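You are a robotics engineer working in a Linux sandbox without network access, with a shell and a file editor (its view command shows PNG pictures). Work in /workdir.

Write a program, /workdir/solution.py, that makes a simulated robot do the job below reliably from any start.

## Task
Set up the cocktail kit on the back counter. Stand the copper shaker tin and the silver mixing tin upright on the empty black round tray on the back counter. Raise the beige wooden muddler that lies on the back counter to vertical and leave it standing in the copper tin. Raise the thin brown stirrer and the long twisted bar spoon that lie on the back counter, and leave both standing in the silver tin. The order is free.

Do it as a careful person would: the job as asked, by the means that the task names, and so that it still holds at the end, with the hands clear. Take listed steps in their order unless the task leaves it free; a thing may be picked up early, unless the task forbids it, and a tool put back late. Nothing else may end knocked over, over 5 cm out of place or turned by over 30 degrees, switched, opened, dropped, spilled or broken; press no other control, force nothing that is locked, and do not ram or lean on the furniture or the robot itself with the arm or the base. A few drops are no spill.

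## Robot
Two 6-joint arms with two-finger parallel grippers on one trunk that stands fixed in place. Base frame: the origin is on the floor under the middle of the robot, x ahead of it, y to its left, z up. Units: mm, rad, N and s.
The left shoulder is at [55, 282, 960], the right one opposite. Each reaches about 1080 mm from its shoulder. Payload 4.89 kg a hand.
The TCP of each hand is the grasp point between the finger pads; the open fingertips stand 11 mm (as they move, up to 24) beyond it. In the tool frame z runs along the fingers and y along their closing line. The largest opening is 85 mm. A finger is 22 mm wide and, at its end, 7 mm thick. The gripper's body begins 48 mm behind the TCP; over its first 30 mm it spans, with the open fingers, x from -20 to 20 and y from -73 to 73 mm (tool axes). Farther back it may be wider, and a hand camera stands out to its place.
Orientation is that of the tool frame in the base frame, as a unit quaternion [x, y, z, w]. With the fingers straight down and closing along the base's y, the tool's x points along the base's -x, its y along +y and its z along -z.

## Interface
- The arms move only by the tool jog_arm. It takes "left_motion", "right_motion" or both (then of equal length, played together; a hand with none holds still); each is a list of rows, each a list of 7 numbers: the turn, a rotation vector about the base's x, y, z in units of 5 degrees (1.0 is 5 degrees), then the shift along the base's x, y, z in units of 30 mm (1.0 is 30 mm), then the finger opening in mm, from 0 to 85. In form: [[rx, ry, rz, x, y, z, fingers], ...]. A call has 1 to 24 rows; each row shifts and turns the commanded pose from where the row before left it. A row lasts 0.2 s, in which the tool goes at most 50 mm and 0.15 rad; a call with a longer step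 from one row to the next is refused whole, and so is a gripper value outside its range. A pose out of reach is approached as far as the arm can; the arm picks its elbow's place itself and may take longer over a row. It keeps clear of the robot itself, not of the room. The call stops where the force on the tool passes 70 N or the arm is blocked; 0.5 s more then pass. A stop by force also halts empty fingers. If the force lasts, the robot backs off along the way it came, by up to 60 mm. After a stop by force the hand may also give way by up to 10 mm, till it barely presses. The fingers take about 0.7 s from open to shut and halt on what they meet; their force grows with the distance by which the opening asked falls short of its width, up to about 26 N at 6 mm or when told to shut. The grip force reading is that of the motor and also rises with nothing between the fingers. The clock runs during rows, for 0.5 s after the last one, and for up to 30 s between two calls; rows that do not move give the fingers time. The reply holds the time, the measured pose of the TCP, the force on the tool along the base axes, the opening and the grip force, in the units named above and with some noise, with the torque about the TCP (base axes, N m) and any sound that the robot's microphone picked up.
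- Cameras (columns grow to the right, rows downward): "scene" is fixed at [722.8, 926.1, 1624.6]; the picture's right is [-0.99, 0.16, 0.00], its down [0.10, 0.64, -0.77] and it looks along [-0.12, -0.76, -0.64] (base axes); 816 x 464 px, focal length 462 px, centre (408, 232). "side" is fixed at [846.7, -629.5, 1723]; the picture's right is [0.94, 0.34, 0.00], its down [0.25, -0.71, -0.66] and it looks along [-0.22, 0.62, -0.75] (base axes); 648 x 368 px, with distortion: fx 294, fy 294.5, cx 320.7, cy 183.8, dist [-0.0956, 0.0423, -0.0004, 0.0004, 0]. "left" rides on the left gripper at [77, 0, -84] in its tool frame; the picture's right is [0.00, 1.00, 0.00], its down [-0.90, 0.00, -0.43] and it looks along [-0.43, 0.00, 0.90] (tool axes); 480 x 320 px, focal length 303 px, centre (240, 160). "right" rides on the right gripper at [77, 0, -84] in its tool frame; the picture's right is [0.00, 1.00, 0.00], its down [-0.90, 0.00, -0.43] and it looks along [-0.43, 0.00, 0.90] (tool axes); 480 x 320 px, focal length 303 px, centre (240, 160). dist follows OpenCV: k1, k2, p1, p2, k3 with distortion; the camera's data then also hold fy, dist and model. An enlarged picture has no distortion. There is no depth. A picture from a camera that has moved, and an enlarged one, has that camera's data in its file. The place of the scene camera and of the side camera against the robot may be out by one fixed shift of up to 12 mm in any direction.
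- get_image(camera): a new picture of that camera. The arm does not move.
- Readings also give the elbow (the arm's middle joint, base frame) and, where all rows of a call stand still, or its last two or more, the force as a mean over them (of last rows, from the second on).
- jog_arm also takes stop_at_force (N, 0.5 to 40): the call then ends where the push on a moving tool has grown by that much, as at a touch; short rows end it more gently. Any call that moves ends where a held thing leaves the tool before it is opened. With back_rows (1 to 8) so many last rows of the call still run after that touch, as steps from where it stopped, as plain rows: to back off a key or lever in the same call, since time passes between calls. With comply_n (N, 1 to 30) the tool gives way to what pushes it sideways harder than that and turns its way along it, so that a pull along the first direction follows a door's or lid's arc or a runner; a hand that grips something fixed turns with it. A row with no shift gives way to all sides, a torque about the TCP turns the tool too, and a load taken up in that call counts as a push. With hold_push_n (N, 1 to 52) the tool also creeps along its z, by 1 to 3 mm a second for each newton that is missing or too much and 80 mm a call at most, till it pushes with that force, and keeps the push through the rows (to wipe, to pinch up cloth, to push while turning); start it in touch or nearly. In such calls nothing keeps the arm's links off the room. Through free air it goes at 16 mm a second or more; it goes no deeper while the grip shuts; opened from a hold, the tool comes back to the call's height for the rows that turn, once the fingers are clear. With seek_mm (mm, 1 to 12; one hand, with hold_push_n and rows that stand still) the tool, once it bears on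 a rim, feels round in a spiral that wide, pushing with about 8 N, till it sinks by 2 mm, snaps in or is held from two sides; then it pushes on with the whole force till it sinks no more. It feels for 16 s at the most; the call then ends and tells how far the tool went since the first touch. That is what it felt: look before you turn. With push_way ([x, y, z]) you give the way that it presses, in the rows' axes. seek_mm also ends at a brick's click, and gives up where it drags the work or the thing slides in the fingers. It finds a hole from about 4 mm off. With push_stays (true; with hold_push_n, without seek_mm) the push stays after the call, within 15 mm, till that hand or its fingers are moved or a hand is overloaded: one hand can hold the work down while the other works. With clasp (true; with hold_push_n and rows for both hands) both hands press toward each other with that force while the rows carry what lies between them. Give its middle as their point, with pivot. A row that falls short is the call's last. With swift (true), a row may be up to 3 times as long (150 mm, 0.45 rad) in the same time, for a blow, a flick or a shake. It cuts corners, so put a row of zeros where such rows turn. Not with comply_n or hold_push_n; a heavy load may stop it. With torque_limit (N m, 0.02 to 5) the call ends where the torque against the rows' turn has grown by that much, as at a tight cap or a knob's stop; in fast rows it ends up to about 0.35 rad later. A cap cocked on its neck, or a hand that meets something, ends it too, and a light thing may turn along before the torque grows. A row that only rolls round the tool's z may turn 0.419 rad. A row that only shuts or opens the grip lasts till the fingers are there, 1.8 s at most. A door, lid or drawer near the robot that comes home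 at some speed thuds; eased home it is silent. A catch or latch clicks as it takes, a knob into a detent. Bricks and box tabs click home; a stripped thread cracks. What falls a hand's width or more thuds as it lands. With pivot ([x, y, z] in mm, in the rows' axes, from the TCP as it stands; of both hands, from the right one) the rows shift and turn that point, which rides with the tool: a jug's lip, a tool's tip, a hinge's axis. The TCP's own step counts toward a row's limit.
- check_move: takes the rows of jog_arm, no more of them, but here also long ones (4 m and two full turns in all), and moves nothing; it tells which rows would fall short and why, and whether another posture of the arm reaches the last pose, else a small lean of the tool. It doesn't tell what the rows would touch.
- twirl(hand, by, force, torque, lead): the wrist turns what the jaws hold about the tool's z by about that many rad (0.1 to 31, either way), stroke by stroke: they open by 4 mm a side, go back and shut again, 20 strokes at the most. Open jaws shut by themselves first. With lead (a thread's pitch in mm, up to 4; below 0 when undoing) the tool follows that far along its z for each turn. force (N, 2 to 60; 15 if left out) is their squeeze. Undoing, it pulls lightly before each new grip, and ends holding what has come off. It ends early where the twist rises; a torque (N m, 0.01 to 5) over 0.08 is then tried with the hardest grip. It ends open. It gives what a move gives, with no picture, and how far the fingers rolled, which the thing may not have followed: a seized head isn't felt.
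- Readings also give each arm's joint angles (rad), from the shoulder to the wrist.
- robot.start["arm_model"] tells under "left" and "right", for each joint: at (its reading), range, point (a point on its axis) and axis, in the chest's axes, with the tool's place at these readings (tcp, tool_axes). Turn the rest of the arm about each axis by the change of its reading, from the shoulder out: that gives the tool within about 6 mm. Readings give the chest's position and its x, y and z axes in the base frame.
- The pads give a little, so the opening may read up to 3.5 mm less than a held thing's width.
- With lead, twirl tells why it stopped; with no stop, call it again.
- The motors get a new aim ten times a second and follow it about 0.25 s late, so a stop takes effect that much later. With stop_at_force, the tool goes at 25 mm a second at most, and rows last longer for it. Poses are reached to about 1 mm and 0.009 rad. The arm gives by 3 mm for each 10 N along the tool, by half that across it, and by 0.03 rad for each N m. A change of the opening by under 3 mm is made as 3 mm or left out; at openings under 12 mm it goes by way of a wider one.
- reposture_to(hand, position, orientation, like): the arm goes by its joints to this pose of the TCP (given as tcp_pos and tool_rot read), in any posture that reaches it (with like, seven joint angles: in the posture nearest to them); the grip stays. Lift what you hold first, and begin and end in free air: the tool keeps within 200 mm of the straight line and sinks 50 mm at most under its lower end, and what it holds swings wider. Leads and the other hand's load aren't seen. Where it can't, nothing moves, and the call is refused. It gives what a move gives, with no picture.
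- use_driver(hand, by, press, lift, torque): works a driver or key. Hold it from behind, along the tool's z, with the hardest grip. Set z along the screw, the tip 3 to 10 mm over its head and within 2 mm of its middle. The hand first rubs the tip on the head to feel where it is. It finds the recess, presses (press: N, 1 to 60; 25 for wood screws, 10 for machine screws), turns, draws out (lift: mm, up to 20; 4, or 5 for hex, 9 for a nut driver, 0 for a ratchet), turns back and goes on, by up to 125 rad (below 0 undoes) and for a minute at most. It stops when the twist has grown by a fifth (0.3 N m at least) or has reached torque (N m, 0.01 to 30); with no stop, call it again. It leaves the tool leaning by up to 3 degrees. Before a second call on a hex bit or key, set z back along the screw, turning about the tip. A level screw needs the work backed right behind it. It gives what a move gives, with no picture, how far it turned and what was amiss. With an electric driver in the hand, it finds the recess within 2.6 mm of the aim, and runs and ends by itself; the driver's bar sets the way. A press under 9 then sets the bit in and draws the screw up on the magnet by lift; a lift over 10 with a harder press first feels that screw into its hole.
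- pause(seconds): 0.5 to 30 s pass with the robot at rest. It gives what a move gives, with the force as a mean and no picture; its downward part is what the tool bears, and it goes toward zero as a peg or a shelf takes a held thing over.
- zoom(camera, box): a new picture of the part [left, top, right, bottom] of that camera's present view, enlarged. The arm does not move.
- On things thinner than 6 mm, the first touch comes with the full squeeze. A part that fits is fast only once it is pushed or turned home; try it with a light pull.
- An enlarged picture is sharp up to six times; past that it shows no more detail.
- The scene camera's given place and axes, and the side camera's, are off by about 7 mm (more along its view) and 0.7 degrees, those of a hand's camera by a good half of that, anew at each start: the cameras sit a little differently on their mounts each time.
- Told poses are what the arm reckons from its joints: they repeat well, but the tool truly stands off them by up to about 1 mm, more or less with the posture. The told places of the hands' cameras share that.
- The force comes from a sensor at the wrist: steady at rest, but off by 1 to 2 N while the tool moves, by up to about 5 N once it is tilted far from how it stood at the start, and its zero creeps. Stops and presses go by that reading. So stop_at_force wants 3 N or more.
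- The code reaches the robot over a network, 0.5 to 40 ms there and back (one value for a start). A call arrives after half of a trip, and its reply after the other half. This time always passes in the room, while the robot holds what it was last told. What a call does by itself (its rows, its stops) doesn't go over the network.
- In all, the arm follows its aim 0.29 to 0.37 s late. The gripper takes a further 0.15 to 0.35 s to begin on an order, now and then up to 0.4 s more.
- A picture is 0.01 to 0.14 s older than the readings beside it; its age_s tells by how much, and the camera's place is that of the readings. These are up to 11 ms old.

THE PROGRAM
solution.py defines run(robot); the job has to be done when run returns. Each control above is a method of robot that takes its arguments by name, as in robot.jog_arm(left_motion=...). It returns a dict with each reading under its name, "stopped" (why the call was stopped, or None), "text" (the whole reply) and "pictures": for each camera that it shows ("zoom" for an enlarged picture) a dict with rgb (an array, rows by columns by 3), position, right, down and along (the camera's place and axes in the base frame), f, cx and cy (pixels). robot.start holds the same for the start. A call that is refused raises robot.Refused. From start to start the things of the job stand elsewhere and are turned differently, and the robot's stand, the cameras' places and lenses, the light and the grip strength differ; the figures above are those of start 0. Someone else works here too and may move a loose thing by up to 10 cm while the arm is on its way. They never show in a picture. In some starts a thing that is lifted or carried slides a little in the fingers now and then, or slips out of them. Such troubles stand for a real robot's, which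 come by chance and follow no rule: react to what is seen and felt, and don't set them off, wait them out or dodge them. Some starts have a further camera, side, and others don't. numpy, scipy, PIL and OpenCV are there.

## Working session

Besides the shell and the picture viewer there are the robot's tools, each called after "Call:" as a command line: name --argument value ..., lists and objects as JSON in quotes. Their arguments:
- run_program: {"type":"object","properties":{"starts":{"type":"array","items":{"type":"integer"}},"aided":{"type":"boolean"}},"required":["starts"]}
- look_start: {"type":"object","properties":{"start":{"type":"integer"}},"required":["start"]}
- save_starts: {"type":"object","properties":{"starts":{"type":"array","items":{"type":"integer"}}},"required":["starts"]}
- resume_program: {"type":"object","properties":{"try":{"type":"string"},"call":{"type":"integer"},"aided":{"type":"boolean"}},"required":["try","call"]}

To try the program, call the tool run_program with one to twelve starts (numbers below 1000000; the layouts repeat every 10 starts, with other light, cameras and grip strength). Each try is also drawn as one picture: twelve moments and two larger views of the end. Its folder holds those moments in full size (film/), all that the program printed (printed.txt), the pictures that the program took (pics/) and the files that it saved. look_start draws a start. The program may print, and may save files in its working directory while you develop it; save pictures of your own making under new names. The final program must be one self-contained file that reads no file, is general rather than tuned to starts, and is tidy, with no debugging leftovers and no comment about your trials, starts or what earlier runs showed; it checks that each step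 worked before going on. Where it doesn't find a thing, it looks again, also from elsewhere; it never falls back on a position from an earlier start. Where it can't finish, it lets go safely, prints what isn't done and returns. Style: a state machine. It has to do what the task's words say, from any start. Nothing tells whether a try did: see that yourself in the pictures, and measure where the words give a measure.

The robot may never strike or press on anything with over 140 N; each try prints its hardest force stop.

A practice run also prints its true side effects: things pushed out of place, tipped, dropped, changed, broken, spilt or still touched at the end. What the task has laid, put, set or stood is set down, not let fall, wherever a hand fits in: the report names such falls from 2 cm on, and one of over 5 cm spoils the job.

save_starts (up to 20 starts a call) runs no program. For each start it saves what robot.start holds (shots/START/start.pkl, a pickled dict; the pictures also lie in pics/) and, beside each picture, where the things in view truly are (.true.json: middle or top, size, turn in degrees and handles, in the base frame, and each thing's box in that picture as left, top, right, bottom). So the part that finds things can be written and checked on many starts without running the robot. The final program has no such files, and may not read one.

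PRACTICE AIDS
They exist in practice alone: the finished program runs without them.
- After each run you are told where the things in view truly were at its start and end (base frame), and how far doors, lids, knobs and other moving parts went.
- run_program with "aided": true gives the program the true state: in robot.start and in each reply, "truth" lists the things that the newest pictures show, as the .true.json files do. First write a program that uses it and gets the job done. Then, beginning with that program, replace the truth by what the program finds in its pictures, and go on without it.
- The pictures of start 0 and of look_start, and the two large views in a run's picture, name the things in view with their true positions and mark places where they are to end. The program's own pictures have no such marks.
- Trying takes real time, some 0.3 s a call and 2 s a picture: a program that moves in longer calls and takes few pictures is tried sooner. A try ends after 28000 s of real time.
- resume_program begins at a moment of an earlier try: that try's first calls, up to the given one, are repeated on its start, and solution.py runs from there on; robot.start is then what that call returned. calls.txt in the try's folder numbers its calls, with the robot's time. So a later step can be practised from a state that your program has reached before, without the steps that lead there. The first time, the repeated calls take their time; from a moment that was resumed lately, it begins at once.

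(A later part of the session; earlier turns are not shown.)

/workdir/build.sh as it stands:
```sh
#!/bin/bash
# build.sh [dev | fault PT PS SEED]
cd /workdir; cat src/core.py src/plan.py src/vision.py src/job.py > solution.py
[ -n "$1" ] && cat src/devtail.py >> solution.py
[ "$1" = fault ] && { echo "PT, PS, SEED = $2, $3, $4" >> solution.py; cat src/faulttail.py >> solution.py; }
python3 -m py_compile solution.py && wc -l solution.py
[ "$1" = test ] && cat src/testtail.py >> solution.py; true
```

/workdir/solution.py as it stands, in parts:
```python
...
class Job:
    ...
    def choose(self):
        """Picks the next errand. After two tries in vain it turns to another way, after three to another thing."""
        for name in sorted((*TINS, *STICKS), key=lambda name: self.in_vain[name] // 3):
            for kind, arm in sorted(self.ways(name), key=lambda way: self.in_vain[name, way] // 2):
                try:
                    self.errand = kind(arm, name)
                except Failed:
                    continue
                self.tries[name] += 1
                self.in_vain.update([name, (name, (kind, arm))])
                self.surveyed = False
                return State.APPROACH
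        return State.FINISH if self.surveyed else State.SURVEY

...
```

Call:
run_program --starts '[93,98,104,105,106,107,108,109,110,111,112,113]'

```text
start 93: the program ran to its end; ended at 456 s after 233 calls; force stops 0; side effects: none; picture: runs/022_start93/film.png
truly, at the start (base frame, mm): copper shaker tin middle [598.0, 28.0, 985.0], turned -42.0 degrees; medium round tray middle [665.0, -270.0, 913.0], turned -90.0 degrees; mixing tin middle [762.0, 122.0, 975.0], turned 7.0 degrees; muddler middle [537.0, 236.0, 914.0], turned 106.0 degrees; drink stirrer middle [745.0, 360.0, 902.0], turned 116.0 degrees; bar spoon middle [643.0, 398.0, 904.0], turned -90.0 degrees
truly, at the end (base frame, mm): copper shaker tin middle [620.0, -323.0, 990.0], turned -32.0 degrees; medium round tray middle [665.0, -270.0, 913.0], turned -90.0 degrees; mixing tin middle [704.0, -217.0, 980.0], turned -17.0 degrees; muddler middle [635.0, -326.0, 1012.0], turned 157.0 degrees; drink stirrer middle [713.0, -213.0, 987.0], turned 160.0 degrees; bar spoon middle [731.0, -234.0, 1041.0], turned 158.0 degrees; water glass middle [666.0, -584.0, 1053.0], turned -129.0 degrees
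APPROACH: there is no room to grip the stirrer
APPROACH: there is no room to grip the stirrer
CARRY: the muddler slipped out of the fingers
APPROACH: the bar spoon is not seen where it should be
The cocktail kit is set up.

start 98: the program ran to its end; ended at 316 s after 151 calls; force stops 0; side effects: none; picture: runs/022_start98/film.png
truly, at the start (base frame, mm): copper shaker tin middle [638.0, 62.0, 985.0], turned -21.0 degrees; medium round tray middle [715.0, -270.0, 913.0], turned -90.0 degrees; mixing tin middle [808.0, -4.0, 975.0], turned -109.0 degrees; muddler middle [629.0, 212.0, 914.0], turned 143.0 degrees; drink stirrer middle [750.0, 329.0, 902.0], turned 4.0 degrees; bar spoon middle [677.0, 507.0, 904.0], turned -136.0 degrees
truly, at the end (base frame, mm): copper shaker tin middle [665.0, -322.0, 990.0], turned -23.0 degrees; medium round tray middle [715.0, -270.0, 913.0], turned -90.0 degrees; mixing tin middle [755.0, -217.0, 980.0], turned -108.0 degrees; muddler middle [679.0, -327.0, 1012.0], turned 154.0 degrees; drink stirrer middle [763.0, -217.0, 987.0], turned 157.0 degrees; bar spoon middle [784.0, -232.0, 1041.0], turned 163.0 degrees; water glass middle [716.0, -584.0, 1053.0], turned -129.0 degrees
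CARRY: the muddler slipped out of the fingers
The cocktail kit is set up.

start 104: the program ran to its end; ended at 269 s after 140 calls; force stops 0; side effects: none; picture: runs/022_start104/film.png
truly, at the start (base frame, mm): copper shaker tin middle [626.0, 28.0, 985.0], turned -64.0 degrees; medium round tray middle [680.0, -273.0, 913.0], turned -3.0 degrees; mixing tin middle [772.0, 9.0, 975.0], turned -135.0 degrees; muddler middle [585.0, 434.0, 914.0], turned 108.0 degrees; drink stirrer middle [784.0, 352.0, 902.0], turned 64.0 degrees; bar spoon middle [690.0, 209.0, 904.0], turned 9.0 degrees
truly, at the end (base frame, mm): copper shaker tin middle [630.0, -323.0, 990.0], turned -65.0 degrees; medium round tray middle [680.0, -273.0, 913.0], turned -3.0 degrees; mixing tin middle [719.0, -221.0, 980.0], turned -153.0 degrees; muddler middle [641.0, -333.0, 1011.0], turned 151.0 degrees; drink stirrer middle [721.0, -230.0, 987.0], turned 145.0 degrees; bar spoon middle [752.0, -227.0, 1041.0], turned 153.0 degrees; water glass middle [716.0, -584.0, 1053.0], turned -129.0 degrees
The cocktail kit is set up.

start 105: the program ran to its end; ended at 438 s after 209 calls; force stops 0; side effects: none; picture: runs/022_start105/film.png
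truly, at the start (base frame, mm): copper shaker tin middle [589.0, 55.0, 985.0], turned -156.0 degrees; medium round tray middle [715.0, -220.0, 913.0], turned -90.0 degrees; mixing tin middle [731.0, 114.0, 975.0], turned -37.0 degrees; muddler middle [623.0, 236.0, 913.0], turned -6.0 degrees; drink stirrer middle [778.0, 302.0, 902.0], turned 84.0 degrees; bar spoon middle [685.0, 434.0, 904.0], turned -178.0 degrees
truly, at the end (base frame, mm): copper shaker tin middle [674.0, -266.0, 990.0], turned -154.0 degrees; medium round tray middle [715.0, -220.0, 913.0], turned -90.0 degrees; mixing tin middle [756.0, -164.0, 980.0], turned -62.0 degrees; muddler middle [685.0, -274.0, 1010.0], turned 142.0 degrees; drink stirrer middle [764.0, -164.0, 987.0], turned 152.0 degrees; bar spoon middle [784.0, -181.0, 1041.0], turned 159.0 degrees; water glass middle [716.0, -534.0, 1053.0], turned -129.0 degrees; water glass middle [657.0, -584.0, 1053.0], turned -93.0 degrees
CARRY: the muddler slipped out of the fingers
CARRY: the muddler slipped out of the fingers
CARRY: the bar spoon slipped out of the fingers
The cocktail kit is set up.

start 106: the program ran to its end; ended at 327 s after 171 calls; force stops 0; side effects: none; picture: runs/022_start106/film.png
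truly, at the start (base frame, mm): copper shaker tin middle [616.0, -8.0, 985.0], turned 100.0 degrees; medium round tray middle [715.0, -270.0, 913.0], turned -90.0 degrees; mixing tin middle [762.0, -24.0, 975.0], turned -15.0 degrees; muddler middle [603.0, 158.0, 914.0], turned -120.0 degrees; drink stirrer middle [766.0, 161.0, 902.0], turned 154.0 degrees; bar spoon middle [694.0, 460.0, 904.0], turned 80.0 degrees
truly, at the end (base frame, mm): copper shaker tin middle [667.0, -319.0, 990.0], turned 98.0 degrees; medium round tray middle [715.0, -270.0, 913.0], turned -90.0 degrees; mixing tin middle [753.0, -217.0, 980.0], turned -12.0 degrees; muddler middle [680.0, -322.0, 1011.0], turned 153.0 degrees; drink stirrer middle [755.0, -228.0, 987.0], turned 146.0 degrees; bar spoon middle [779.0, -237.0, 1040.0], turned 137.0 degrees; water glass middle [716.0, -584.0, 1053.0], turned -129.0 degrees
GRASP: the fingers did not get hold of the stirrer
The cocktail kit is set up.

start 107: the program ran to its end; ended at 359 s after 184 calls; force stops 0; side effects: none; picture: runs/022_start107/film.png
truly, at the start (base frame, mm): copper shaker tin middle [598.0, -17.0, 985.0], turned -165.0 degrees; medium round tray middle [665.0, -270.0, 913.0], turned -90.0 degrees; mixing tin middle [753.0, 18.0, 975.0], turned -143.0 degrees; muddler middle [560.0, 244.0, 914.0], turned 73.0 degrees; drink stirrer middle [754.0, 214.0, 902.0], turned -92.0 degrees; bar spoon middle [660.0, 300.0, 904.0], turned -90.0 degrees
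truly, at the end (base frame, mm): copper shaker tin middle [621.0, -323.0, 990.0], turned -156.0 degrees; medium round tray middle [665.0, -270.0, 913.0], turned -90.0 degrees; mixing tin middle [706.0, -217.0, 980.0], turned -143.0 degrees; muddler middle [633.0, -323.0, 1011.0], turned 159.0 degrees; drink stirrer middle [711.0, -222.0, 987.0], turned 148.0 degrees; bar spoon middle [736.0, -232.0, 1041.0], turned 143.0 degrees; water glass middle [666.0, -584.0, 1053.0], turned -129.0 degrees
CARRY: the copper tin slipped out of the fingers
GRASP: the fingers did not get hold of the stirrer
The cocktail kit is set up.

start 108: the program ran to its end; ended at 269 s after 132 calls; force stops 0; side effects: none; picture: runs/022_start108/film.png
truly, at the start (base frame, mm): copper shaker tin middle [638.0, 62.0, 985.0], turned -21.0 degrees; medium round tray middle [715.0, -270.0, 913.0], turned -90.0 degrees; mixing tin middle [808.0, -4.0, 975.0], turned -109.0 degrees; muddler middle [629.0, 212.0, 914.0], turned 143.0 degrees; drink stirrer middle [750.0, 329.0, 902.0], turned 4.0 degrees; bar spoon middle [677.0, 507.0, 904.0], turned -136.0 degrees
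truly, at the end (base frame, mm): copper shaker tin middle [669.0, -322.0, 990.0], turned -33.0 degrees; medium round tray middle [715.0, -270.0, 913.0], turned -90.0 degrees; mixing tin middle [752.0, -213.0, 980.0], turned -106.0 degrees; muddler middle [681.0, -330.0, 1011.0], turned 153.0 degrees; drink stirrer middle [755.0, -222.0, 987.0], turned 150.0 degrees; bar spoon middle [785.0, -223.0, 1041.0], turned 149.0 degrees; water glass middle [716.0, -584.0, 1053.0], turned -129.0 degrees
The cocktail kit is set up.

start 109: the program ran to its end; ended at 336 s after 167 calls; force stops 0; side effects: none; picture: runs/022_start109/film.png
truly, at the start (base frame, mm): copper shaker tin middle [615.0, -31.0, 985.0], turned 98.0 degrees; medium round tray middle [665.0, -270.0, 913.0], turned -90.0 degrees; mixing tin middle [747.0, 10.0, 975.0], turned -73.0 degrees; muddler middle [545.0, 355.0, 914.0], turned 69.0 degrees; drink stirrer middle [600.0, 150.0, 902.0], turned -162.0 degrees; bar spoon middle [659.0, 432.0, 904.0], turned -93.0 degrees
truly, at the end (base frame, mm): copper shaker tin middle [615.0, -320.0, 990.0], turned 99.0 degrees; medium round tray middle [665.0, -270.0, 913.0], turned -90.0 degrees; mixing tin middle [704.0, -214.0, 980.0], turned -73.0 degrees; muddler middle [628.0, -324.0, 1012.0], turned 158.0 degrees; drink stirrer middle [703.0, -227.0, 988.0], turned 141.0 degrees; bar spoon middle [734.0, -227.0, 1041.0], turned 148.0 degrees; water glass middle [666.0, -584.0, 1053.0], turned -129.0 degrees
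APPROACH: the silver tin has been moved
CARRY: the stirrer slipped out of the fingers
The cocktail kit is set up.

start 110: the program ran to its end; ended at 262 s after 130 calls; force stops 0; side effects: none; picture: runs/022_start110/film.png
truly, at the start (base frame, mm): copper shaker tin middle [686.0, 96.0, 985.0], turned -62.0 degrees; medium round tray middle [724.0, -199.0, 913.0], turned 91.0 degrees; mixing tin middle [831.0, 54.0, 975.0], turned -70.0 degrees; muddler middle [704.0, 299.0, 914.0], turned 74.0 degrees; drink stirrer middle [853.0, 281.0, 902.0], turned 70.0 degrees; bar spoon middle [624.0, 421.0, 904.0], turned -96.0 degrees
truly, at the end (base frame, mm): copper shaker tin middle [676.0, -250.0, 990.0], turned -63.0 degrees; medium round tray middle [724.0, -199.0, 913.0], turned 91.0 degrees; mixing tin middle [764.0, -146.0, 980.0], turned -114.0 degrees; muddler middle [686.0, -256.0, 1011.0], turned 150.0 degrees; drink stirrer middle [766.0, -159.0, 988.0], turned 148.0 degrees; bar spoon middle [794.0, -160.0, 1040.0], turned 146.0 degrees; water glass middle [766.0, -534.0, 1053.0], turned -129.0 degrees; water glass middle [707.0, -584.0, 1053.0], turned -93.0 degrees
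The cocktail kit is set up.

start 111: the program ran to its end; ended at 373 s after 185 calls; force stops 0; side effects: none; picture: runs/022_start111/film.png
truly, at the start (base frame, mm): copper shaker tin middle [567.0, 70.0, 985.0], turned -124.0 degrees; medium round tray middle [636.0, -351.0, 913.0], turned 3.0 degrees; mixing tin middle [704.0, 16.0, 975.0], turned 77.0 degrees; muddler middle [581.0, 267.0, 914.0], turned -94.0 degrees; drink stirrer middle [721.0, 320.0, 902.0], turned 84.0 degrees; bar spoon middle [660.0, 250.0, 904.0], turned -90.0 degrees
truly, at the end (base frame, mm): copper shaker tin middle [590.0, -402.0, 990.0], turned -125.0 degrees; medium round tray middle [636.0, -351.0, 913.0], turned 3.0 degrees; mixing tin middle [682.0, -291.0, 980.0], turned 88.0 degrees; muddler middle [589.0, -397.0, 1011.0], turned -33.0 degrees; drink stirrer middle [688.0, -296.0, 987.0], turned 149.0 degrees; bar spoon middle [715.0, -299.0, 1041.0], turned 151.0 degrees
CARRY: the muddler slipped out of the fingers
APPROACH: the bar spoon is not seen where it should be
The cocktail kit is set up.

start 112: the program ran to its end; ended at 455 s after 234 calls; force stops 0; side effects: none; picture: runs/022_start112/film.png
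truly, at the start (base frame, mm): copper shaker tin middle [631.0, 52.0, 985.0], turned 164.0 degrees; medium round tray middle [693.0, -197.0, 913.0], turned 94.0 degrees; mixing tin middle [811.0, 114.0, 975.0], turned 167.0 degrees; muddler middle [597.0, 396.0, 914.0], turned 94.0 degrees; drink stirrer middle [799.0, 312.0, 902.0], turned 81.0 degrees; bar spoon middle [710.0, 300.0, 904.0], turned -90.0 degrees
truly, at the end (base frame, mm): copper shaker tin middle [644.0, -248.0, 990.0], turned 178.0 degrees; medium round tray middle [693.0, -197.0, 913.0], turned 94.0 degrees; mixing tin middle [732.0, -143.0, 980.0], turned 164.0 degrees; muddler middle [656.0, -255.0, 1011.0], turned 149.0 degrees; drink stirrer middle [741.0, -135.0, 988.0], turned 172.0 degrees; bar spoon middle [764.0, -151.0, 1040.0], turned 171.0 degrees; water glass middle [716.0, -584.0, 1053.0], turned -129.0 degrees
APPROACH: the copper tin has been moved
CARRY: the copper tin has slid in the fingers
CARRY: the copper tin has slid in the fingers
CARRY: the bar spoon slipped out of the fingers
CARRY: the bar spoon slipped out of the fingers
The cocktail kit is set up.

start 113: the program ran to its end; ended at 283 s after 144 calls; force stops 0; side effects: none; picture: runs/022_start113/film.png
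truly, at the start (base frame, mm): copper shaker tin middle [598.0, 28.0, 985.0], turned -41.0 degrees; medium round tray middle [665.0, -270.0, 913.0], turned -90.0 degrees; mixing tin middle [762.0, 122.0, 975.0], turned 7.0 degrees; muddler middle [537.0, 236.0, 914.0], turned 106.0 degrees; drink stirrer middle [745.0, 360.0, 902.0], turned 116.0 degrees; bar spoon middle [643.0, 398.0, 904.0], turned -90.0 degrees
truly, at the end (base frame, mm): copper shaker tin middle [616.0, -319.0, 990.0], turned -46.0 degrees; medium round tray middle [665.0, -270.0, 913.0], turned -90.0 degrees; mixing tin middle [705.0, -215.0, 980.0], turned 3.0 degrees; muddler middle [626.0, -325.0, 1011.0], turned 150.0 degrees; drink stirrer middle [708.0, -225.0, 987.0], turned 155.0 degrees; bar spoon middle [734.0, -230.0, 1040.0], turned 145.0 degrees; water glass middle [666.0, -584.0, 1053.0], turned -129.0 degrees
APPROACH: the silver tin is not seen where it should be
The cocktail kit is set up.
```

```bash
cd /workdir && ls runs | tail -14 && ls runs/022_start112 runs/022_start112/film && cat runs/022_start112/printed.txt && cat ev.py | head -60
```

```text
021_start98
021_start99
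022_start104
022_start105
022_start106
022_start107
022_start108
022_start109
022_start110
022_start111
022_start112
022_start113
022_start93
022_start98
runs/022_start112:
calls.txt
data.pkl
film
film.png
log.txt
pics
printed.txt
solution.py

runs/022_start112/film:
00_0s.png
01_27s.png
02_52s.png
03_73s.png
04_97s.png
05_126s.png
06_160s.png
07_205s.png
08_258s.png
09_307s.png
10_382s.png
11_455s.png
APPROACH: the copper tin has been moved
CARRY: the copper tin has slid in the fingers
CARRY: the copper tin has slid in the fingers
CARRY: the bar spoon slipped out of the fingers
CARRY: the bar spoon slipped out of the fingers
The cocktail kit is set up.
import sys,glob,time,dev
from dev import *
for f in ('core','plan','vision'): exec(open(f'/workdir/src/{f}.py').read())
FR={0:600,1:500,2:550,3:500,4:550,5:550,6:550,7:500,8:550,9:500}
def ownblock(d):
    r=d['readings']; s=d['cam']
    P=Pose(np.array(r[s+'_tcp_pos']),Rotation.from_quat(r[s+'_tool_rot']).as_matrix())
    h=finger_spheres(r[s+'_finger_gap'])
    return np.c_[P.to_base(h[:,:3]),h[:,3]+2.5]
def view(d): 
    v=View(d['pic'],ownblock(d)); v.rgb=d['pic']['rgb']; return v
def showfield(v,s=0):
    f=v.edges(s); a=np.arctan2(f[...,1],f[...,0]); m=np.hypot(f[...,0],f[...,1])
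    im=cv2.cvtColor(np.dstack([(a/np.pi*90)%180,np.full_like(a,200),np.clip(m*255,0,255)]).astype(np.uint8),cv2.COLOR_HSV2RGB)
    im[v.clear==0]=(gam(v.rgb)[v.clear==0]*np.array([1,0.6,0.6])).astype(np.uint8); return im
def hpose(r,s): return Pose(np.array(r[s+'_tcp_pos']),Rotation.from_quat(r[s+'_tool_rot']).as_matrix())
_C={}
def cal(s):
    if s not in _C:
        S=load(s); _C[s]={sd:camera_error(View(S['pictures'][sd]),hpose(S,sd),S[sd+'_finger_gap']) for sd in ('left','right')}
    return _C[s]
def cview(d,s):
    p=dict(d['pic']); p['position']=p['position']+hpose(d['readings'],d['cam']).R@cal(s)[d['cam']]
    v=View(p,ownblock(d)); v.rgb=p['rgb']; v.pic=p; return v
def startviews(s):
    S=load(s); return [cview(dict(pic=S['pictures'][sd],readings=S,cam=sd),s) for sd in ('left','right')]
def tbody(t,n):
    c=np.array(t['centre']); a=UP*TINS[n].height/2 if n in TINS else -level(np.radians(t['yaw']))*STICKS[n].length/2
    return Body(n,c-a,c+a)
def err(b,t):
    d=b.middle-t.middle; return (round(float(d@t.axis),1),round(float(d@np.cross(UP,t.axis)),1),round(math.degrees((azimuth(b.axis)-azimuth(t.axis)+math.pi)%math.tau-math.pi),1))
def allblock(d):
    r=d['readings']; o='left' if d['cam']=='right' else 'right'; h=hand_spheres(r[o+'_finger_gap']); P=hpose(r,o)
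    return np.vstack([ownblock(d),np.c_[P.to_base(h[:,:3]),h[:,3]+3]])
def cview2(d,s):
    p=dict(d['pic']); p['position']=p['position']+hpose(d['readings'],d['cam']).R@cal(s)[d['cam']]
    v=View(p,allblock(d)); v.rgb=p['rgb']; v.pic=p; return v
def draw(v,b,col=(255,0,0),im=None):
    if im is None: im=gam(v.rgb); im[v.clear==0]=im[v.clear==0]//4*3
    for p in (b.foot,b.head): cv2.circle(im,tuple(v.project(p).round().astype(int).tolist()),4,col,1)
    for p in np.linspace(b.foot,b.head,12): cv2.circle(im,tuple(v.project(p).round().astype(int).tolist()),0,col,1)
    return im
def drawtin(v,b,im=None,col=(0,255,0)):
    if im is None: im=gam(v.rgb)
    ring=(frame(b.axis,(0.6,0.7,0.4))[:,:2]@CIRCLE[:,:2].T).T
    for e,r in zip((b.foot,b.head),b.radii):
        for p in v.project(e+ring*r): cv2.circle(im,tuple(np.clip(p,-99,999).round().astype(int).tolist()),1,col,-1)
    return im
exec(open('/workdir/src/job.py').read())
def rec(d):
    """View, room and held bodies of a dev-build record"""
    r=d['readings']; s=d['cam']; p=dict(d['pic']); p['position']=p['position']+hpose(r,s).R@d['err']
    v=View(p,allblock(d)); v.rgb=p['rgb']; v.pic=p
    room=Room(d['front'],d['tray'],{n:Body(n,*b) for n,b in d['bodies'].items()})
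    v.room=room; v.held={sd:Body(*b).moved(hpose(r,sd).to_base) for sd,b in d['held'].items()}; v.hand={sd:hpose(r,sd) for sd in ('left','right')}
    return v
def pics(run,idx,name='a',cols=3,sc=1.0):
    D=data(run); ims=[]
    for i in idx:
        v=rec(D[i]); im=gam(v.rgb)
```

View /workdir/runs/022_start112/film.png

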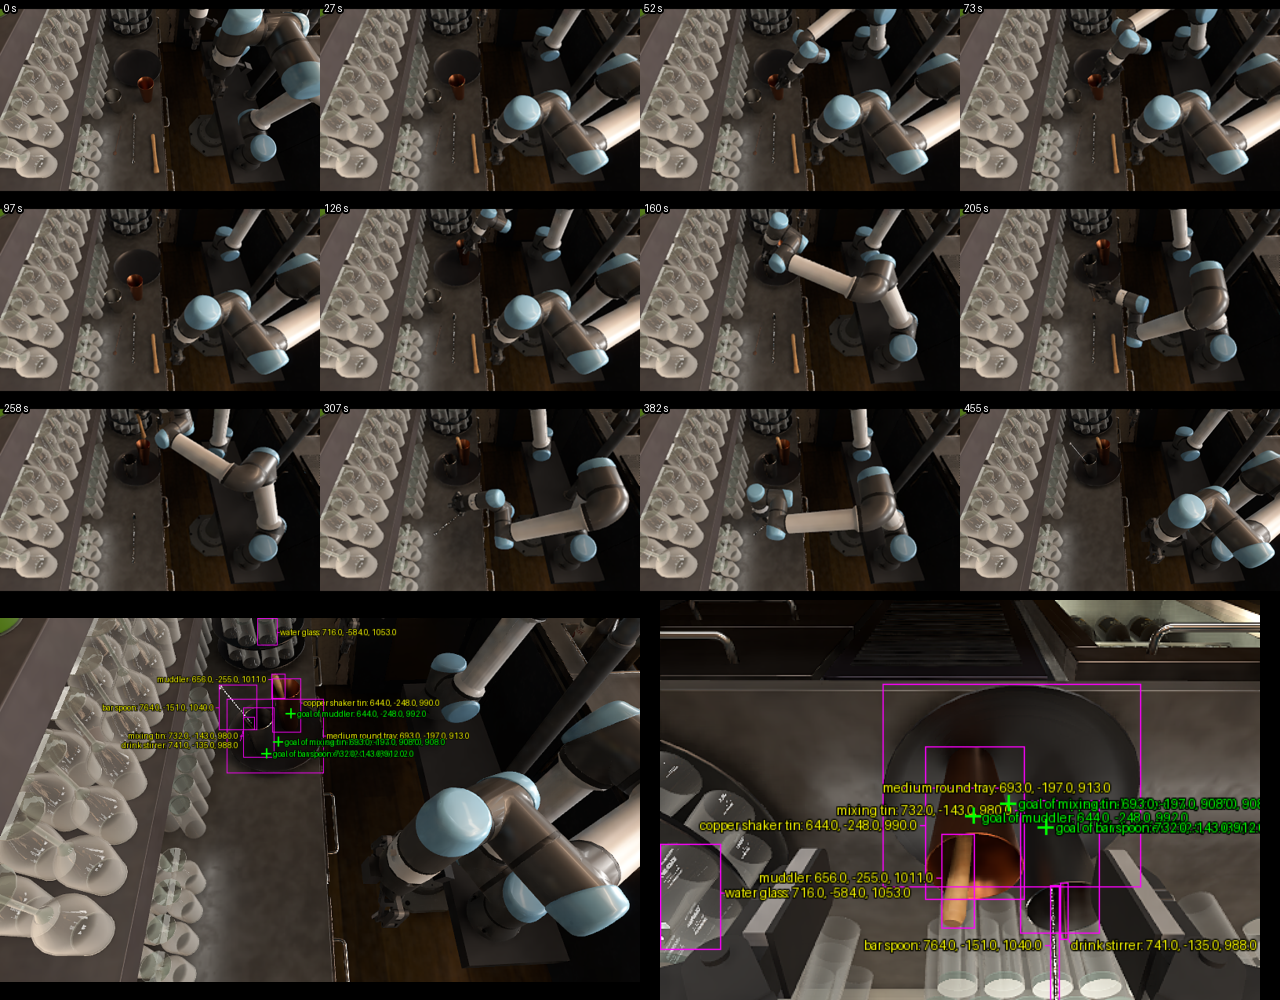

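```bash
cd /workdir && cat src/core.py && cat src/devtail.py
```

```text
"""Sets up the cocktail kit: both tins upright on the tray, the muddler in the copper tin, and the stirrer and the
bar spoon in the silver tin.

The hand cameras survey the counter. Each thing is then moved by an errand, which the state machine (Job, at the end)
takes through approach, grasp, carry, set-down and check. After a failed step the hand puts down what it holds, and
the counter is surveyed anew.
"""

import copy
import math
from collections import Counter
from contextlib import contextmanager
from dataclasses import dataclass, field
from enum import Enum, auto

import cv2
import numpy as np
from scipy import ndimage
from scipy.spatial.distance import cdist
from scipy.spatial.transform import Rotation

UP = np.array([0.0, 0.0, 1.0])
CIRCLE = np.array([[math.cos(a), math.sin(a), 0.0] for a in np.linspace(0, math.tau, 49)])

# The room, in mm. Depths are counted from the counter's front edge, which is measured.
COUNTER_Z = 900.0
GLASS_DEPTH, GLASS_TOP = 332.0, 1125.0
SHELF_DEPTH, SHELF_UNDERSIDE = 298.0, 1290.0
STACK_TOP = 1260.0
PLATE_FRONT, PLATE_TOP = 180.0, 815.0    # of the plate that the arms stand on

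TRAY_RADIUS, TRAY_FLAT, TRAY_RIM, TRAY_FLOOR = 163.0, 138.0, 27.0, 5.0
TIN_FLOOR = 3.0

LEFT_SHOULDER = np.array([55.0, 282.0])

# The hand cameras: their place in the tool frame, and the angle between their view and the fingers.
CAMERA_PLACE, CAMERA_TILT = np.array([77.0, 0.0, -84.0]), 0.444

# The fingers: their widest opening, and the gap below which they hold nothing.
OPEN, EMPTY_GAP = 85.0, 1.5


# ---------------------------------------------------------------- geometry

def unit(v):
    v = np.asarray(v, float)
    return v / np.maximum(np.linalg.norm(v, axis=-1, keepdims=True), 1e-9)


def level(angle):
    """The horizontal unit vector at this azimuth."""
    return np.array([math.cos(angle), math.sin(angle), 0.0])


def azimuth(v):
    return math.atan2(v[1], v[0])


def turn(axis, angle):
    return Rotation.from_rotvec(unit(axis) * angle).as_matrix()


def frame(z, x):
    """The rotation whose z axis is z and whose x axis is nearest to x."""
    z = unit(z)
    x = unit(np.asarray(x, float) - z * np.dot(x, z))
    return np.stack([x, np.cross(z, x), z], axis=1)


def pointing(heading, pitch):
    """The tool pointing along heading and pitch below level, its camera on the under side."""
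    h = level(heading)
    return frame(h * math.cos(pitch) - UP * math.sin(pitch), -h * math.sin(pitch) - UP * math.cos(pitch))


@dataclass
class Pose:
    p: np.ndarray
    R: np.ndarray

    def shifted(self, by):
        return Pose(self.p + by, self.R)

    def to_base(self, local):
        return self.p + np.asarray(local) @ self.R.T

    def to_local(self, point):
        return (np.asarray(point) - self.p) @ self.R


def overlooking(x, y, heading=0.0):
    """A pose high over the counter from which the hand's camera sees its whole depth."""
    return Pose(np.array([x, y, COUNTER_Z + 340]), pointing(heading, 1.36))


def watching(target, heading, distance, height):
    """The pose whose camera looks at target along heading, from this distance and this height over it."""
    R = pointing(heading, math.atan2(height, distance) + CAMERA_TILT - 0.16)
    return Pose(target - distance * level(heading) + height * UP - R @ CAMERA_PLACE, R)


def fingertip(gap):
    """How far the fingertips stand beyond the TCP at this opening."""
    return math.sqrt(57.15 ** 2 - (gap / 2 - 5.5) ** 2) - 32.9


def chain(a, b, radius, spacing=None):
    """Spheres (x, y, z, radius) in a row from a to b."""
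    n = 2 + int(np.linalg.norm(np.subtract(b, a)) / (spacing or max(radius, 12.0)))
    return np.c_[np.linspace(a, b, n), np.full(n, radius)]


def finger_spheres(gap):
    """Both fingers with their linkages as spheres in the tool frame."""
    tip, half = fingertip(gap), gap / 2
    parts = [chain([x, half + 3.5, tip - 4], [x, half + 3.5, tip - 32], 4.5, 10) for x in (-6.5, 6.5)]
    parts += [chain([x, half + 7.7, tip - 45], [x, 13, -72], 8.5, 20) for x in (-11.5, 11.5)]
    parts += [[[0, half + 8, tip - 18, 7]],
              chain([0, half + 11, tip - 33], [0, 53 + 0.1 * gap, -62 - 0.28 * gap], 11, 22)]
    finger = np.vstack(parts)
    return np.vstack([finger, finger * [1, -1, 1, 1]])


def hand_spheres(gap):
    """The fingers, gripper body and camera as spheres in the tool frame."""
    return np.vstack([finger_spheres(gap), chain([0, 0, -116], [0, 0, -260], 41, 30),
                      chain([80, -10, -93], [80, 10, -93], 22), chain([0, -20, -69], [0, 20, -69], 21),
                      [[52, 0, -108, 14], [-43, 0, -86, 19], [-43, 0, -106, 19]]])


# ---------------------------------------------------------------- the arms

class Kinematics:
    """One arm, elbow up. The left arm is solved as the mirror image of the right one."""

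    FOREARM = 9    # so many of the links' spheres, the first ones, are the forearm

    def __init__(self, side, start):
        model = start["arm_model"][side]
        point, lateral = np.array(model["point"]), np.array(model["axis"][1])

        def span(a, b):
            return float(np.linalg.norm(np.cross(b - a, lateral)))

        self.mirror = np.array([1.0, -1.0 if side == "left" else 1.0, 1.0])
        self.base = (point[0] + start["chest position"]) * self.mirror
        self.upper, self.fore = span(point[1], point[3]), span(point[3], point[4])
        self.offset = abs(float((point[5] - point[0]) @ lateral))
        self.wrist = abs(float((point[6] - point[5]) @ model["axis"][5]))
        self.tool = abs(float((model["tcp"] - point[5]) @ model["axis"][6]))
        self.limits = np.delete(np.array(model["range"]), 2, axis=0)
        self.limits[2, 0] = 0.35
        self.limits[4] = 0.55, math.pi - 0.6

    def solve(self, p, R):
        """Joint angles, their least margin to a limit, and the links as spheres, for many poses."""
        p, x, z = p * self.mirror - self.base, R[:, :, 0] * self.mirror, R[:, :, 2] * self.mirror
        centre = p - self.tool * z
        reach = np.maximum(np.hypot(centre[:, 0], centre[:, 1]), self.offset + 1)
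        pan = np.arctan2(centre[:, 1], centre[:, 0]) - np.arcsin(self.offset / reach)
        out = np.stack([np.cos(pan), np.sin(pan), 0 * pan], axis=1)
        lateral = np.cross(UP, out)
        link = unit(np.cross(z, lateral))
        wrist = centre - self.wrist * link - self.offset * lateral
        r, h = (wrist * out).sum(1), wrist[:, 2]
        bend = np.arccos(np.clip((r * r + h * h - self.upper ** 2 - self.fore ** 2)
                                 / (2 * self.upper * self.fore), -1, 1))
        lift = np.arctan2(r, h) - np.arctan2(self.fore * np.sin(bend), self.upper + self.fore * np.cos(bend))
        dip = (np.arctan2(-link[:, 2], (link * out).sum(1)) + 1.5 * math.pi) % math.tau - 1.5 * math.pi
        swing = np.arccos(np.clip((z * lateral).sum(1), -1, 1))
        roll = np.arctan2((np.cross(-link, x) * z).sum(1), -(link * x).sum(1))
        q = np.stack([pan, lift, bend, lift + bend - dip, swing, roll], axis=1)
        margin = np.minimum(q - self.limits[:, 0], self.limits[:, 1] - q).min(1)

        elbow = self.upper * (np.sin(lift)[:, None] * out + np.cos(lift)[:, None] * UP)
        links = [(elbow, wrist, 74, self.FOREARM), (elbow - 10 * lateral, elbow + 150 * lateral, 76, 4),
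                 (wrist - 20 * lateral, wrist + self.offset * lateral, 64, 5),
                 (centre - (self.wrist + 22) * link, centre, 48, 4),
                 (0.3 * elbow + 138 * lateral, elbow + 138 * lateral, 72, 6)]
        centres = np.concatenate([np.linspace(a, b, n, axis=1) for a, b, _, n in links], axis=1)
        radii = np.concatenate([np.full(n, float(radius)) for _, _, radius, n in links])
        return q, margin, (centres + self.base) * self.mirror, radii

    def orientation(self, q):
        """The tool's rotation for many sets of joint angles."""
        angles = np.stack([q[:, 0], q[:, 1] + q[:, 2] - q[:, 3], math.pi / 2 - q[:, 4]], axis=1)
        R = Rotation.from_euler("ZYX", angles) * Rotation.from_euler("Z", -q[:, 5])
        return self.mirror[:, None] * (R.as_matrix() * [-1, 1, -1]) * self.mirror


# ---- DEV ONLY
import pickle, time, traceback
_LOG = open('log.txt', 'w'); _DATA = []
def _log(*a): print(*a, file=_LOG, flush=True)
def _b(b): return None if b is None else f"{b.name[:3]} {b.foot.round().astype(int).tolist()}->{b.head.round().astype(int).tolist()}"
_jog = Link.jog
def jog(self, side, rows, **o):
    s = _jog(self, side, rows, **o); r = self.readings
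    _log('  %.1f' % r['clock'], side[0], len(rows), 'feel' if o else '', r[side + '_tcp_pos'], 'F', r[side + '_force'], 'gap', r[side + '_finger_gap'], (s or '')[:90], r.get('sound') or '', 'HEARD ' + r['text'][r['text'].find('ound'):][:120] if 'ound' in r['text'] else '')
    return s
Link.jog = jog
_view = Arm.view
def view(self, picture):
    j = _JOB[0]
    _DATA.append(dict(state=_JOB[1], cam=self.side, pic=picture, err=self.camera_error, cur=j.errand and j.errand.name, front=self.room.front, tray=self.room.tray,
                      bodies={n: (b.foot, b.head) for n, b in self.room.bodies.items()}, held={a.side: (a.held.name, a.held.foot, a.held.head) for a in (self, self.other) if a.held},
                      readings={k: v for k, v in self.link.readings.items() if k.startswith(('left_', 'right_', 'clock'))}))
    _log('  pic', len(_DATA) - 1, self.side)
    return _view(self, picture)
Arm.view = view
def _wrap(name):
    f = globals()[name]
    def g(*a, **k):
        t = time.time(); r = f(*a, **k)
        if isinstance(r, Sighting): _log('     ', name, '%.2f/%.1f' % (r.score, r.seen), _b(r.body), '%.1fs' % (time.time() - t))
        else: _log('     ', name, _b(r) if isinstance(r, Body) else r)
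        return r
    globals()[name] = g
for _n in ('find_front', 'find_tray', 'find_standing_tin', 'find_fallen_tin', 'find_held_tin', 'find_lying_stick', 'find_held_stick', 'find_stick_in_tin', 'find_stick_on_counter', 'find_again'): _wrap(_n)
_JOB = [None, None]
def _state(s):
    f = getattr(Job, s.name.lower())
    def g(self):
        _JOB[:] = self, s.name
        _log('==', s.name, self.errand and (type(self.errand).__name__, self.errand.name, self.errand.arm.side))
        try: return f(self)
        except Failed as e: _log('FAILED', e); raise
    setattr(Job, s.name.lower(), g)
for _s in State: _state(_s)
def run(robot):
    try: Job(robot).run()
    finally: pickle.dump(_DATA, open('data.pkl', 'wb'))
```

```bash
cd /workdir && ./build.sh dev && sed -i 's/for name in sorted((\*TINS, \*STICKS), key=/for name in sorted((*TINS, *list(STICKS)[::-1]), key=/' solution.py && grep -n "list(STICKS)\[::-1\]" solution.py && grep -n "^STICKS" -A8 src/plan.py
```

```text
1821 solution.py
1723:        for name in sorted((*TINS, *list(STICKS)[::-1]), key=lambda name: self.in_vain[name] // 3):
39:STICKS = {"stirrer": StickShape((0, 4, 11, 18, 23, 171), (3, 8.5, 11, 8.5, 2, 2), 2.0,
40-                                ((90, 18), (80, 12)), "silver tin"),
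41-          "muddler": StickShape((0, 15, 40, 110, 195, 205), (14, 14, 10.8, 9.5, 12, 9), 12.0,
42-                                ((105, 36), (90, 24), (80, 15)), "copper tin"),
43-          "bar spoon": StickShape((0, 12, 30, 42, 266, 280, 290), (4, 11, 11, 2.7, 2.7, 7, 4), 2.7,
44-                                  ((90, 95), (80, 95)), "silver tin")}
45-
46-
47-@dataclass
```

Call:
run_program --starts '[200,201,202,203,204,205,206,207,208,209]' --aided true

```text
start 200: the program ran to its end; ended at 385 s after 191 calls; force stops 0; side effects: none; picture: runs/023_start200/film.png
truly, at the start (base frame, mm): copper shaker tin middle [686.0, 96.0, 985.0], turned -62.0 degrees; medium round tray middle [724.0, -199.0, 913.0], turned 91.0 degrees; mixing tin middle [831.0, 54.0, 975.0], turned -70.0 degrees; muddler middle [704.0, 299.0, 914.0], turned 74.0 degrees; drink stirrer middle [853.0, 281.0, 902.0], turned 70.0 degrees; bar spoon middle [624.0, 421.0, 904.0], turned -96.0 degrees
truly, at the end (base frame, mm): copper shaker tin middle [678.0, -249.0, 990.0], turned 50.0 degrees; medium round tray middle [724.0, -199.0, 913.0], turned 91.0 degrees; mixing tin middle [767.0, -145.0, 980.0], turned -118.0 degrees; muddler middle [690.0, -253.0, 1011.0], turned 153.0 degrees; drink stirrer middle [788.0, -143.0, 991.0], turned 131.0 degrees; bar spoon middle [796.0, -160.0, 1040.0], turned 150.0 degrees; water glass middle [766.0, -534.0, 1053.0], turned -129.0 degrees; water glass middle [707.0, -583.0, 1053.0], turned -93.0 degrees
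APPROACH: the copper tin is not seen where it should be
CARRY: the silver tin has slid in the fingers
CARRY: the stirrer slipped out of the fingers
The cocktail kit is set up.

start 201: the program ran to its end; ended at 473 s after 235 calls; force stops 0; side effects: none; picture: runs/023_start201/film.png
truly, at the start (base frame, mm): copper shaker tin middle [567.0, 70.0, 985.0], turned -124.0 degrees; medium round tray middle [636.0, -351.0, 913.0], turned 3.0 degrees; mixing tin middle [704.0, 16.0, 975.0], turned 77.0 degrees; muddler middle [581.0, 267.0, 914.0], turned -94.0 degrees; drink stirrer middle [721.0, 320.0, 902.0], turned 84.0 degrees; bar spoon middle [660.0, 250.0, 904.0], turned -90.0 degrees
truly, at the end (base frame, mm): copper shaker tin middle [591.0, -399.0, 990.0], turned -124.0 degrees; medium round tray middle [636.0, -351.0, 913.0], turned 3.0 degrees; mixing tin middle [674.0, -291.0, 980.0], turned 95.0 degrees; muddler middle [601.0, -405.0, 1011.0], turned 134.0 degrees; drink stirrer middle [673.0, -302.0, 987.0], turned 123.0 degrees; bar spoon middle [705.0, -306.0, 1041.0], turned 157.0 degrees
APPROACH: the silver tin has been moved
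CARRY: the muddler slipped out of the fingers
CARRY: the muddler slipped out of the fingers
CARRY: the stirrer slipped out of the fingers
CARRY: the stirrer slipped out of the fingers
The cocktail kit is set up.

start 202: the program ran to its end; ended at 290 s after 144 calls; force stops 0; side effects: none; picture: runs/023_start202/film.png
truly, at the start (base frame, mm): copper shaker tin middle [631.0, 52.0, 985.0], turned 164.0 degrees; medium round tray middle [693.0, -197.0, 913.0], turned 94.0 degrees; mixing tin middle [811.0, 114.0, 975.0], turned 167.0 degrees; muddler middle [597.0, 396.0, 914.0], turned 94.0 degrees; drink stirrer middle [799.0, 312.0, 902.0], turned 81.0 degrees; bar spoon middle [710.0, 300.0, 904.0], turned -90.0 degrees
truly, at the end (base frame, mm): copper shaker tin middle [648.0, -250.0, 990.0], turned 165.0 degrees; medium round tray middle [693.0, -197.0, 913.0], turned 94.0 degrees; mixing tin middle [733.0, -146.0, 980.0], turned 164.0 degrees; muddler middle [662.0, -251.0, 1011.0], turned 155.0 degrees; drink stirrer middle [755.0, -146.0, 990.0], turned 140.0 degrees; bar spoon middle [762.0, -160.0, 1040.0], turned 151.0 degrees; water glass middle [716.0, -584.0, 1053.0], turned -129.0 degrees
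APPROACH: the copper tin has been moved
The cocktail kit is set up.

start 203: the program ran to its end; ended at 319 s after 157 calls; force stops 0; side effects: none; picture: runs/023_start203/film.png
truly, at the start (base frame, mm): copper shaker tin middle [598.0, 28.0, 985.0], turned -42.0 degrees; medium round tray middle [665.0, -270.0, 913.0], turned -90.0 degrees; mixing tin middle [762.0, 122.0, 975.0], turned 7.0 degrees; muddler middle [537.0, 236.0, 914.0], turned 106.0 degrees; drink stirrer middle [745.0, 360.0, 902.0], turned 116.0 degrees; bar spoon middle [643.0, 398.0, 904.0], turned -90.0 degrees
truly, at the end (base frame, mm): copper shaker tin middle [618.0, -318.0, 990.0], turned -41.0 degrees; medium round tray middle [665.0, -270.0, 913.0], turned -90.0 degrees; mixing tin middle [703.0, -216.0, 980.0], turned -17.0 degrees; muddler middle [614.0, -311.0, 1011.0], turned -37.0 degrees; drink stirrer middle [725.0, -218.0, 991.0], turned 139.0 degrees; bar spoon middle [730.0, -232.0, 1040.0], turned 151.0 degrees; water glass middle [666.0, -584.0, 1053.0], turned -129.0 degrees
CARRY: the stirrer slipped out of the fingers
The cocktail kit is set up.

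start 204: the program ran to its end; ended at 271 s after 132 calls; force stops 0; side effects: none; picture: runs/023_start204/film.png
truly, at the start (base frame, mm): copper shaker tin middle [626.0, 28.0, 985.0], turned -64.0 degrees; medium round tray middle [680.0, -273.0, 913.0], turned -3.0 degrees; mixing tin middle [772.0, 9.0, 975.0], turned -135.0 degrees; muddler middle [585.0, 434.0, 914.0], turned 108.0 degrees; drink stirrer middle [784.0, 352.0, 902.0], turned 64.0 degrees; bar spoon middle [690.0, 209.0, 904.0], turned 9.0 degrees
truly, at the end (base frame, mm): copper shaker tin middle [635.0, -325.0, 990.0], turned -62.0 degrees; medium round tray middle [680.0, -273.0, 913.0], turned -3.0 degrees; mixing tin middle [724.0, -220.0, 980.0], turned -133.0 degrees; muddler middle [650.0, -328.0, 1012.0], turned 148.0 degrees; drink stirrer middle [741.0, -224.0, 989.0], turned 128.0 degrees; bar spoon middle [748.0, -243.0, 1040.0], turned 142.0 degrees; water glass middle [716.0, -584.0, 1053.0], turned -129.0 degrees
The cocktail kit is set up.

start 205: the program ran to its end; ended at 313 s after 151 calls; force stops 0; side effects: none; picture: runs/023_start205/film.png
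truly, at the start (base frame, mm): copper shaker tin middle [589.0, 55.0, 985.0], turned -156.0 degrees; medium round tray middle [715.0, -220.0, 913.0], turned -90.0 degrees; mixing tin middle [731.0, 114.0, 975.0], turned -37.0 degrees; muddler middle [623.0, 236.0, 913.0], turned -6.0 degrees; drink stirrer middle [778.0, 302.0, 902.0], turned 84.0 degrees; bar spoon middle [685.0, 434.0, 904.0], turned -178.0 degrees
truly, at the end (base frame, mm): copper shaker tin middle [673.0, -268.0, 990.0], turned -157.0 degrees; medium round tray middle [715.0, -220.0, 913.0], turned -90.0 degrees; mixing tin middle [753.0, -167.0, 980.0], turned -67.0 degrees; muddler middle [683.0, -276.0, 1011.0], turned 149.0 degrees; drink stirrer middle [773.0, -173.0, 991.0], turned 137.0 degrees; bar spoon middle [779.0, -187.0, 1040.0], turned 150.0 degrees; water glass middle [716.0, -534.0, 1053.0], turned -129.0 degrees; water glass middle [657.0, -584.0, 1053.0], turned -93.0 degrees
APPROACH: the copper tin has been moved
The cocktail kit is set up.

start 206: the program ran to its end; ended at 632 s after 313 calls; force stops 0; side effects: none; picture: runs/023_start206/film.png
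truly, at the start (base frame, mm): copper shaker tin middle [616.0, -8.0, 985.0], turned 100.0 degrees; medium round tray middle [715.0, -270.0, 913.0], turned -90.0 degrees; mixing tin middle [762.0, -24.0, 975.0], turned -15.0 degrees; muddler middle [603.0, 158.0, 914.0], turned -120.0 degrees; drink stirrer middle [766.0, 161.0, 902.0], turned 154.0 degrees; bar spoon middle [694.0, 460.0, 904.0], turned 80.0 degrees
truly, at the end (base frame, mm): copper shaker tin middle [666.0, -323.0, 990.0], turned 97.0 degrees; medium round tray middle [715.0, -270.0, 913.0], turned -90.0 degrees; mixing tin middle [755.0, -219.0, 980.0], turned -16.0 degrees; muddler middle [681.0, -333.0, 1011.0], turned 151.0 degrees; drink stirrer middle [771.0, -216.0, 989.0], turned 140.0 degrees; bar spoon middle [782.0, -236.0, 1041.0], turned 154.0 degrees; water glass middle [716.0, -584.0, 1053.0], turned -129.0 degrees
CARRY: the bar spoon slipped out of the fingers
CARRY: the muddler slipped out of the fingers
CARRY: the muddler slipped out of the fingers
CARRY: the muddler slipped out of the fingers
CARRY: the muddler slipped out of the fingers
CARRY: the muddler slipped out of the fingers
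CARRY: the muddler slipped out of the fingers
APPROACH: the muddler is not seen where it should be
CARRY: the stirrer slipped out of the fingers
The cocktail kit is set up.

start 207: the program ran to its end; ended at 273 s after 131 calls; force stops 0; side effects: none; picture: runs/023_start207/film.png
truly, at the start (base frame, mm): copper shaker tin middle [598.0, -17.0, 985.0], turned -165.0 degrees; medium round tray middle [665.0, -270.0, 913.0], turned -90.0 degrees; mixing tin middle [753.0, 18.0, 975.0], turned -143.0 degrees; muddler middle [560.0, 244.0, 914.0], turned 73.0 degrees; drink stirrer middle [754.0, 214.0, 902.0], turned -92.0 degrees; bar spoon middle [660.0, 300.0, 904.0], turned -90.0 degrees
truly, at the end (base frame, mm): copper shaker tin middle [622.0, -319.0, 990.0], turned -154.0 degrees; medium round tray middle [665.0, -270.0, 913.0], turned -90.0 degrees; mixing tin middle [703.0, -213.0, 980.0], turned -139.0 degrees; muddler middle [636.0, -316.0, 1011.0], turned 163.0 degrees; drink stirrer middle [716.0, -208.0, 989.0], turned 143.0 degrees; bar spoon middle [735.0, -224.0, 1042.0], turned 159.0 degrees; water glass middle [666.0, -584.0, 1053.0], turned -129.0 degrees
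The cocktail kit is set up.

start 208: the program ran to its end; ended at 263 s after 132 calls; force stops 0; side effects: none; picture: runs/023_start208/film.png
truly, at the start (base frame, mm): copper shaker tin middle [638.0, 62.0, 985.0], turned -21.0 degrees; medium round tray middle [715.0, -270.0, 913.0], turned -90.0 degrees; mixing tin middle [808.0, -4.0, 975.0], turned -109.0 degrees; muddler middle [629.0, 212.0, 914.0], turned 143.0 degrees; drink stirrer middle [749.0, 329.0, 902.0], turned 4.0 degrees; bar spoon middle [677.0, 507.0, 904.0], turned -136.0 degrees
truly, at the end (base frame, mm): copper shaker tin middle [667.0, -318.0, 990.0], turned -17.0 degrees; medium round tray middle [715.0, -270.0, 913.0], turned -90.0 degrees; mixing tin middle [754.0, -212.0, 980.0], turned -104.0 degrees; muddler middle [681.0, -320.0, 1011.0], turned 156.0 degrees; drink stirrer middle [770.0, -218.0, 990.0], turned 131.0 degrees; bar spoon middle [777.0, -236.0, 1040.0], turned 144.0 degrees; water glass middle [716.0, -584.0, 1053.0], turned -129.0 degrees
The cocktail kit is set up.

start 209: the program ran to its end; ended at 268 s after 131 calls; force stops 0; side effects: none; picture: runs/023_start209/film.png
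truly, at the start (base frame, mm): copper shaker tin middle [615.0, -31.0, 985.0], turned 98.0 degrees; medium round tray middle [665.0, -270.0, 913.0], turned -90.0 degrees; mixing tin middle [747.0, 10.0, 975.0], turned -73.0 degrees; muddler middle [545.0, 355.0, 914.0], turned 69.0 degrees; drink stirrer middle [600.0, 150.0, 902.0], turned -162.0 degrees; bar spoon middle [659.0, 432.0, 904.0], turned -93.0 degrees
truly, at the end (base frame, mm): copper shaker tin middle [614.0, -318.0, 990.0], turned 96.0 degrees; medium round tray middle [665.0, -270.0, 913.0], turned -90.0 degrees; mixing tin middle [703.0, -213.0, 980.0], turned -74.0 degrees; muddler middle [627.0, -323.0, 1011.0], turned 156.0 degrees; drink stirrer middle [723.0, -213.0, 990.0], turned 144.0 degrees; bar spoon middle [730.0, -230.0, 1040.0], turned 152.0 degrees; water glass middle [666.0, -584.0, 1053.0], turned -129.0 degrees
The cocktail kit is set up.
```

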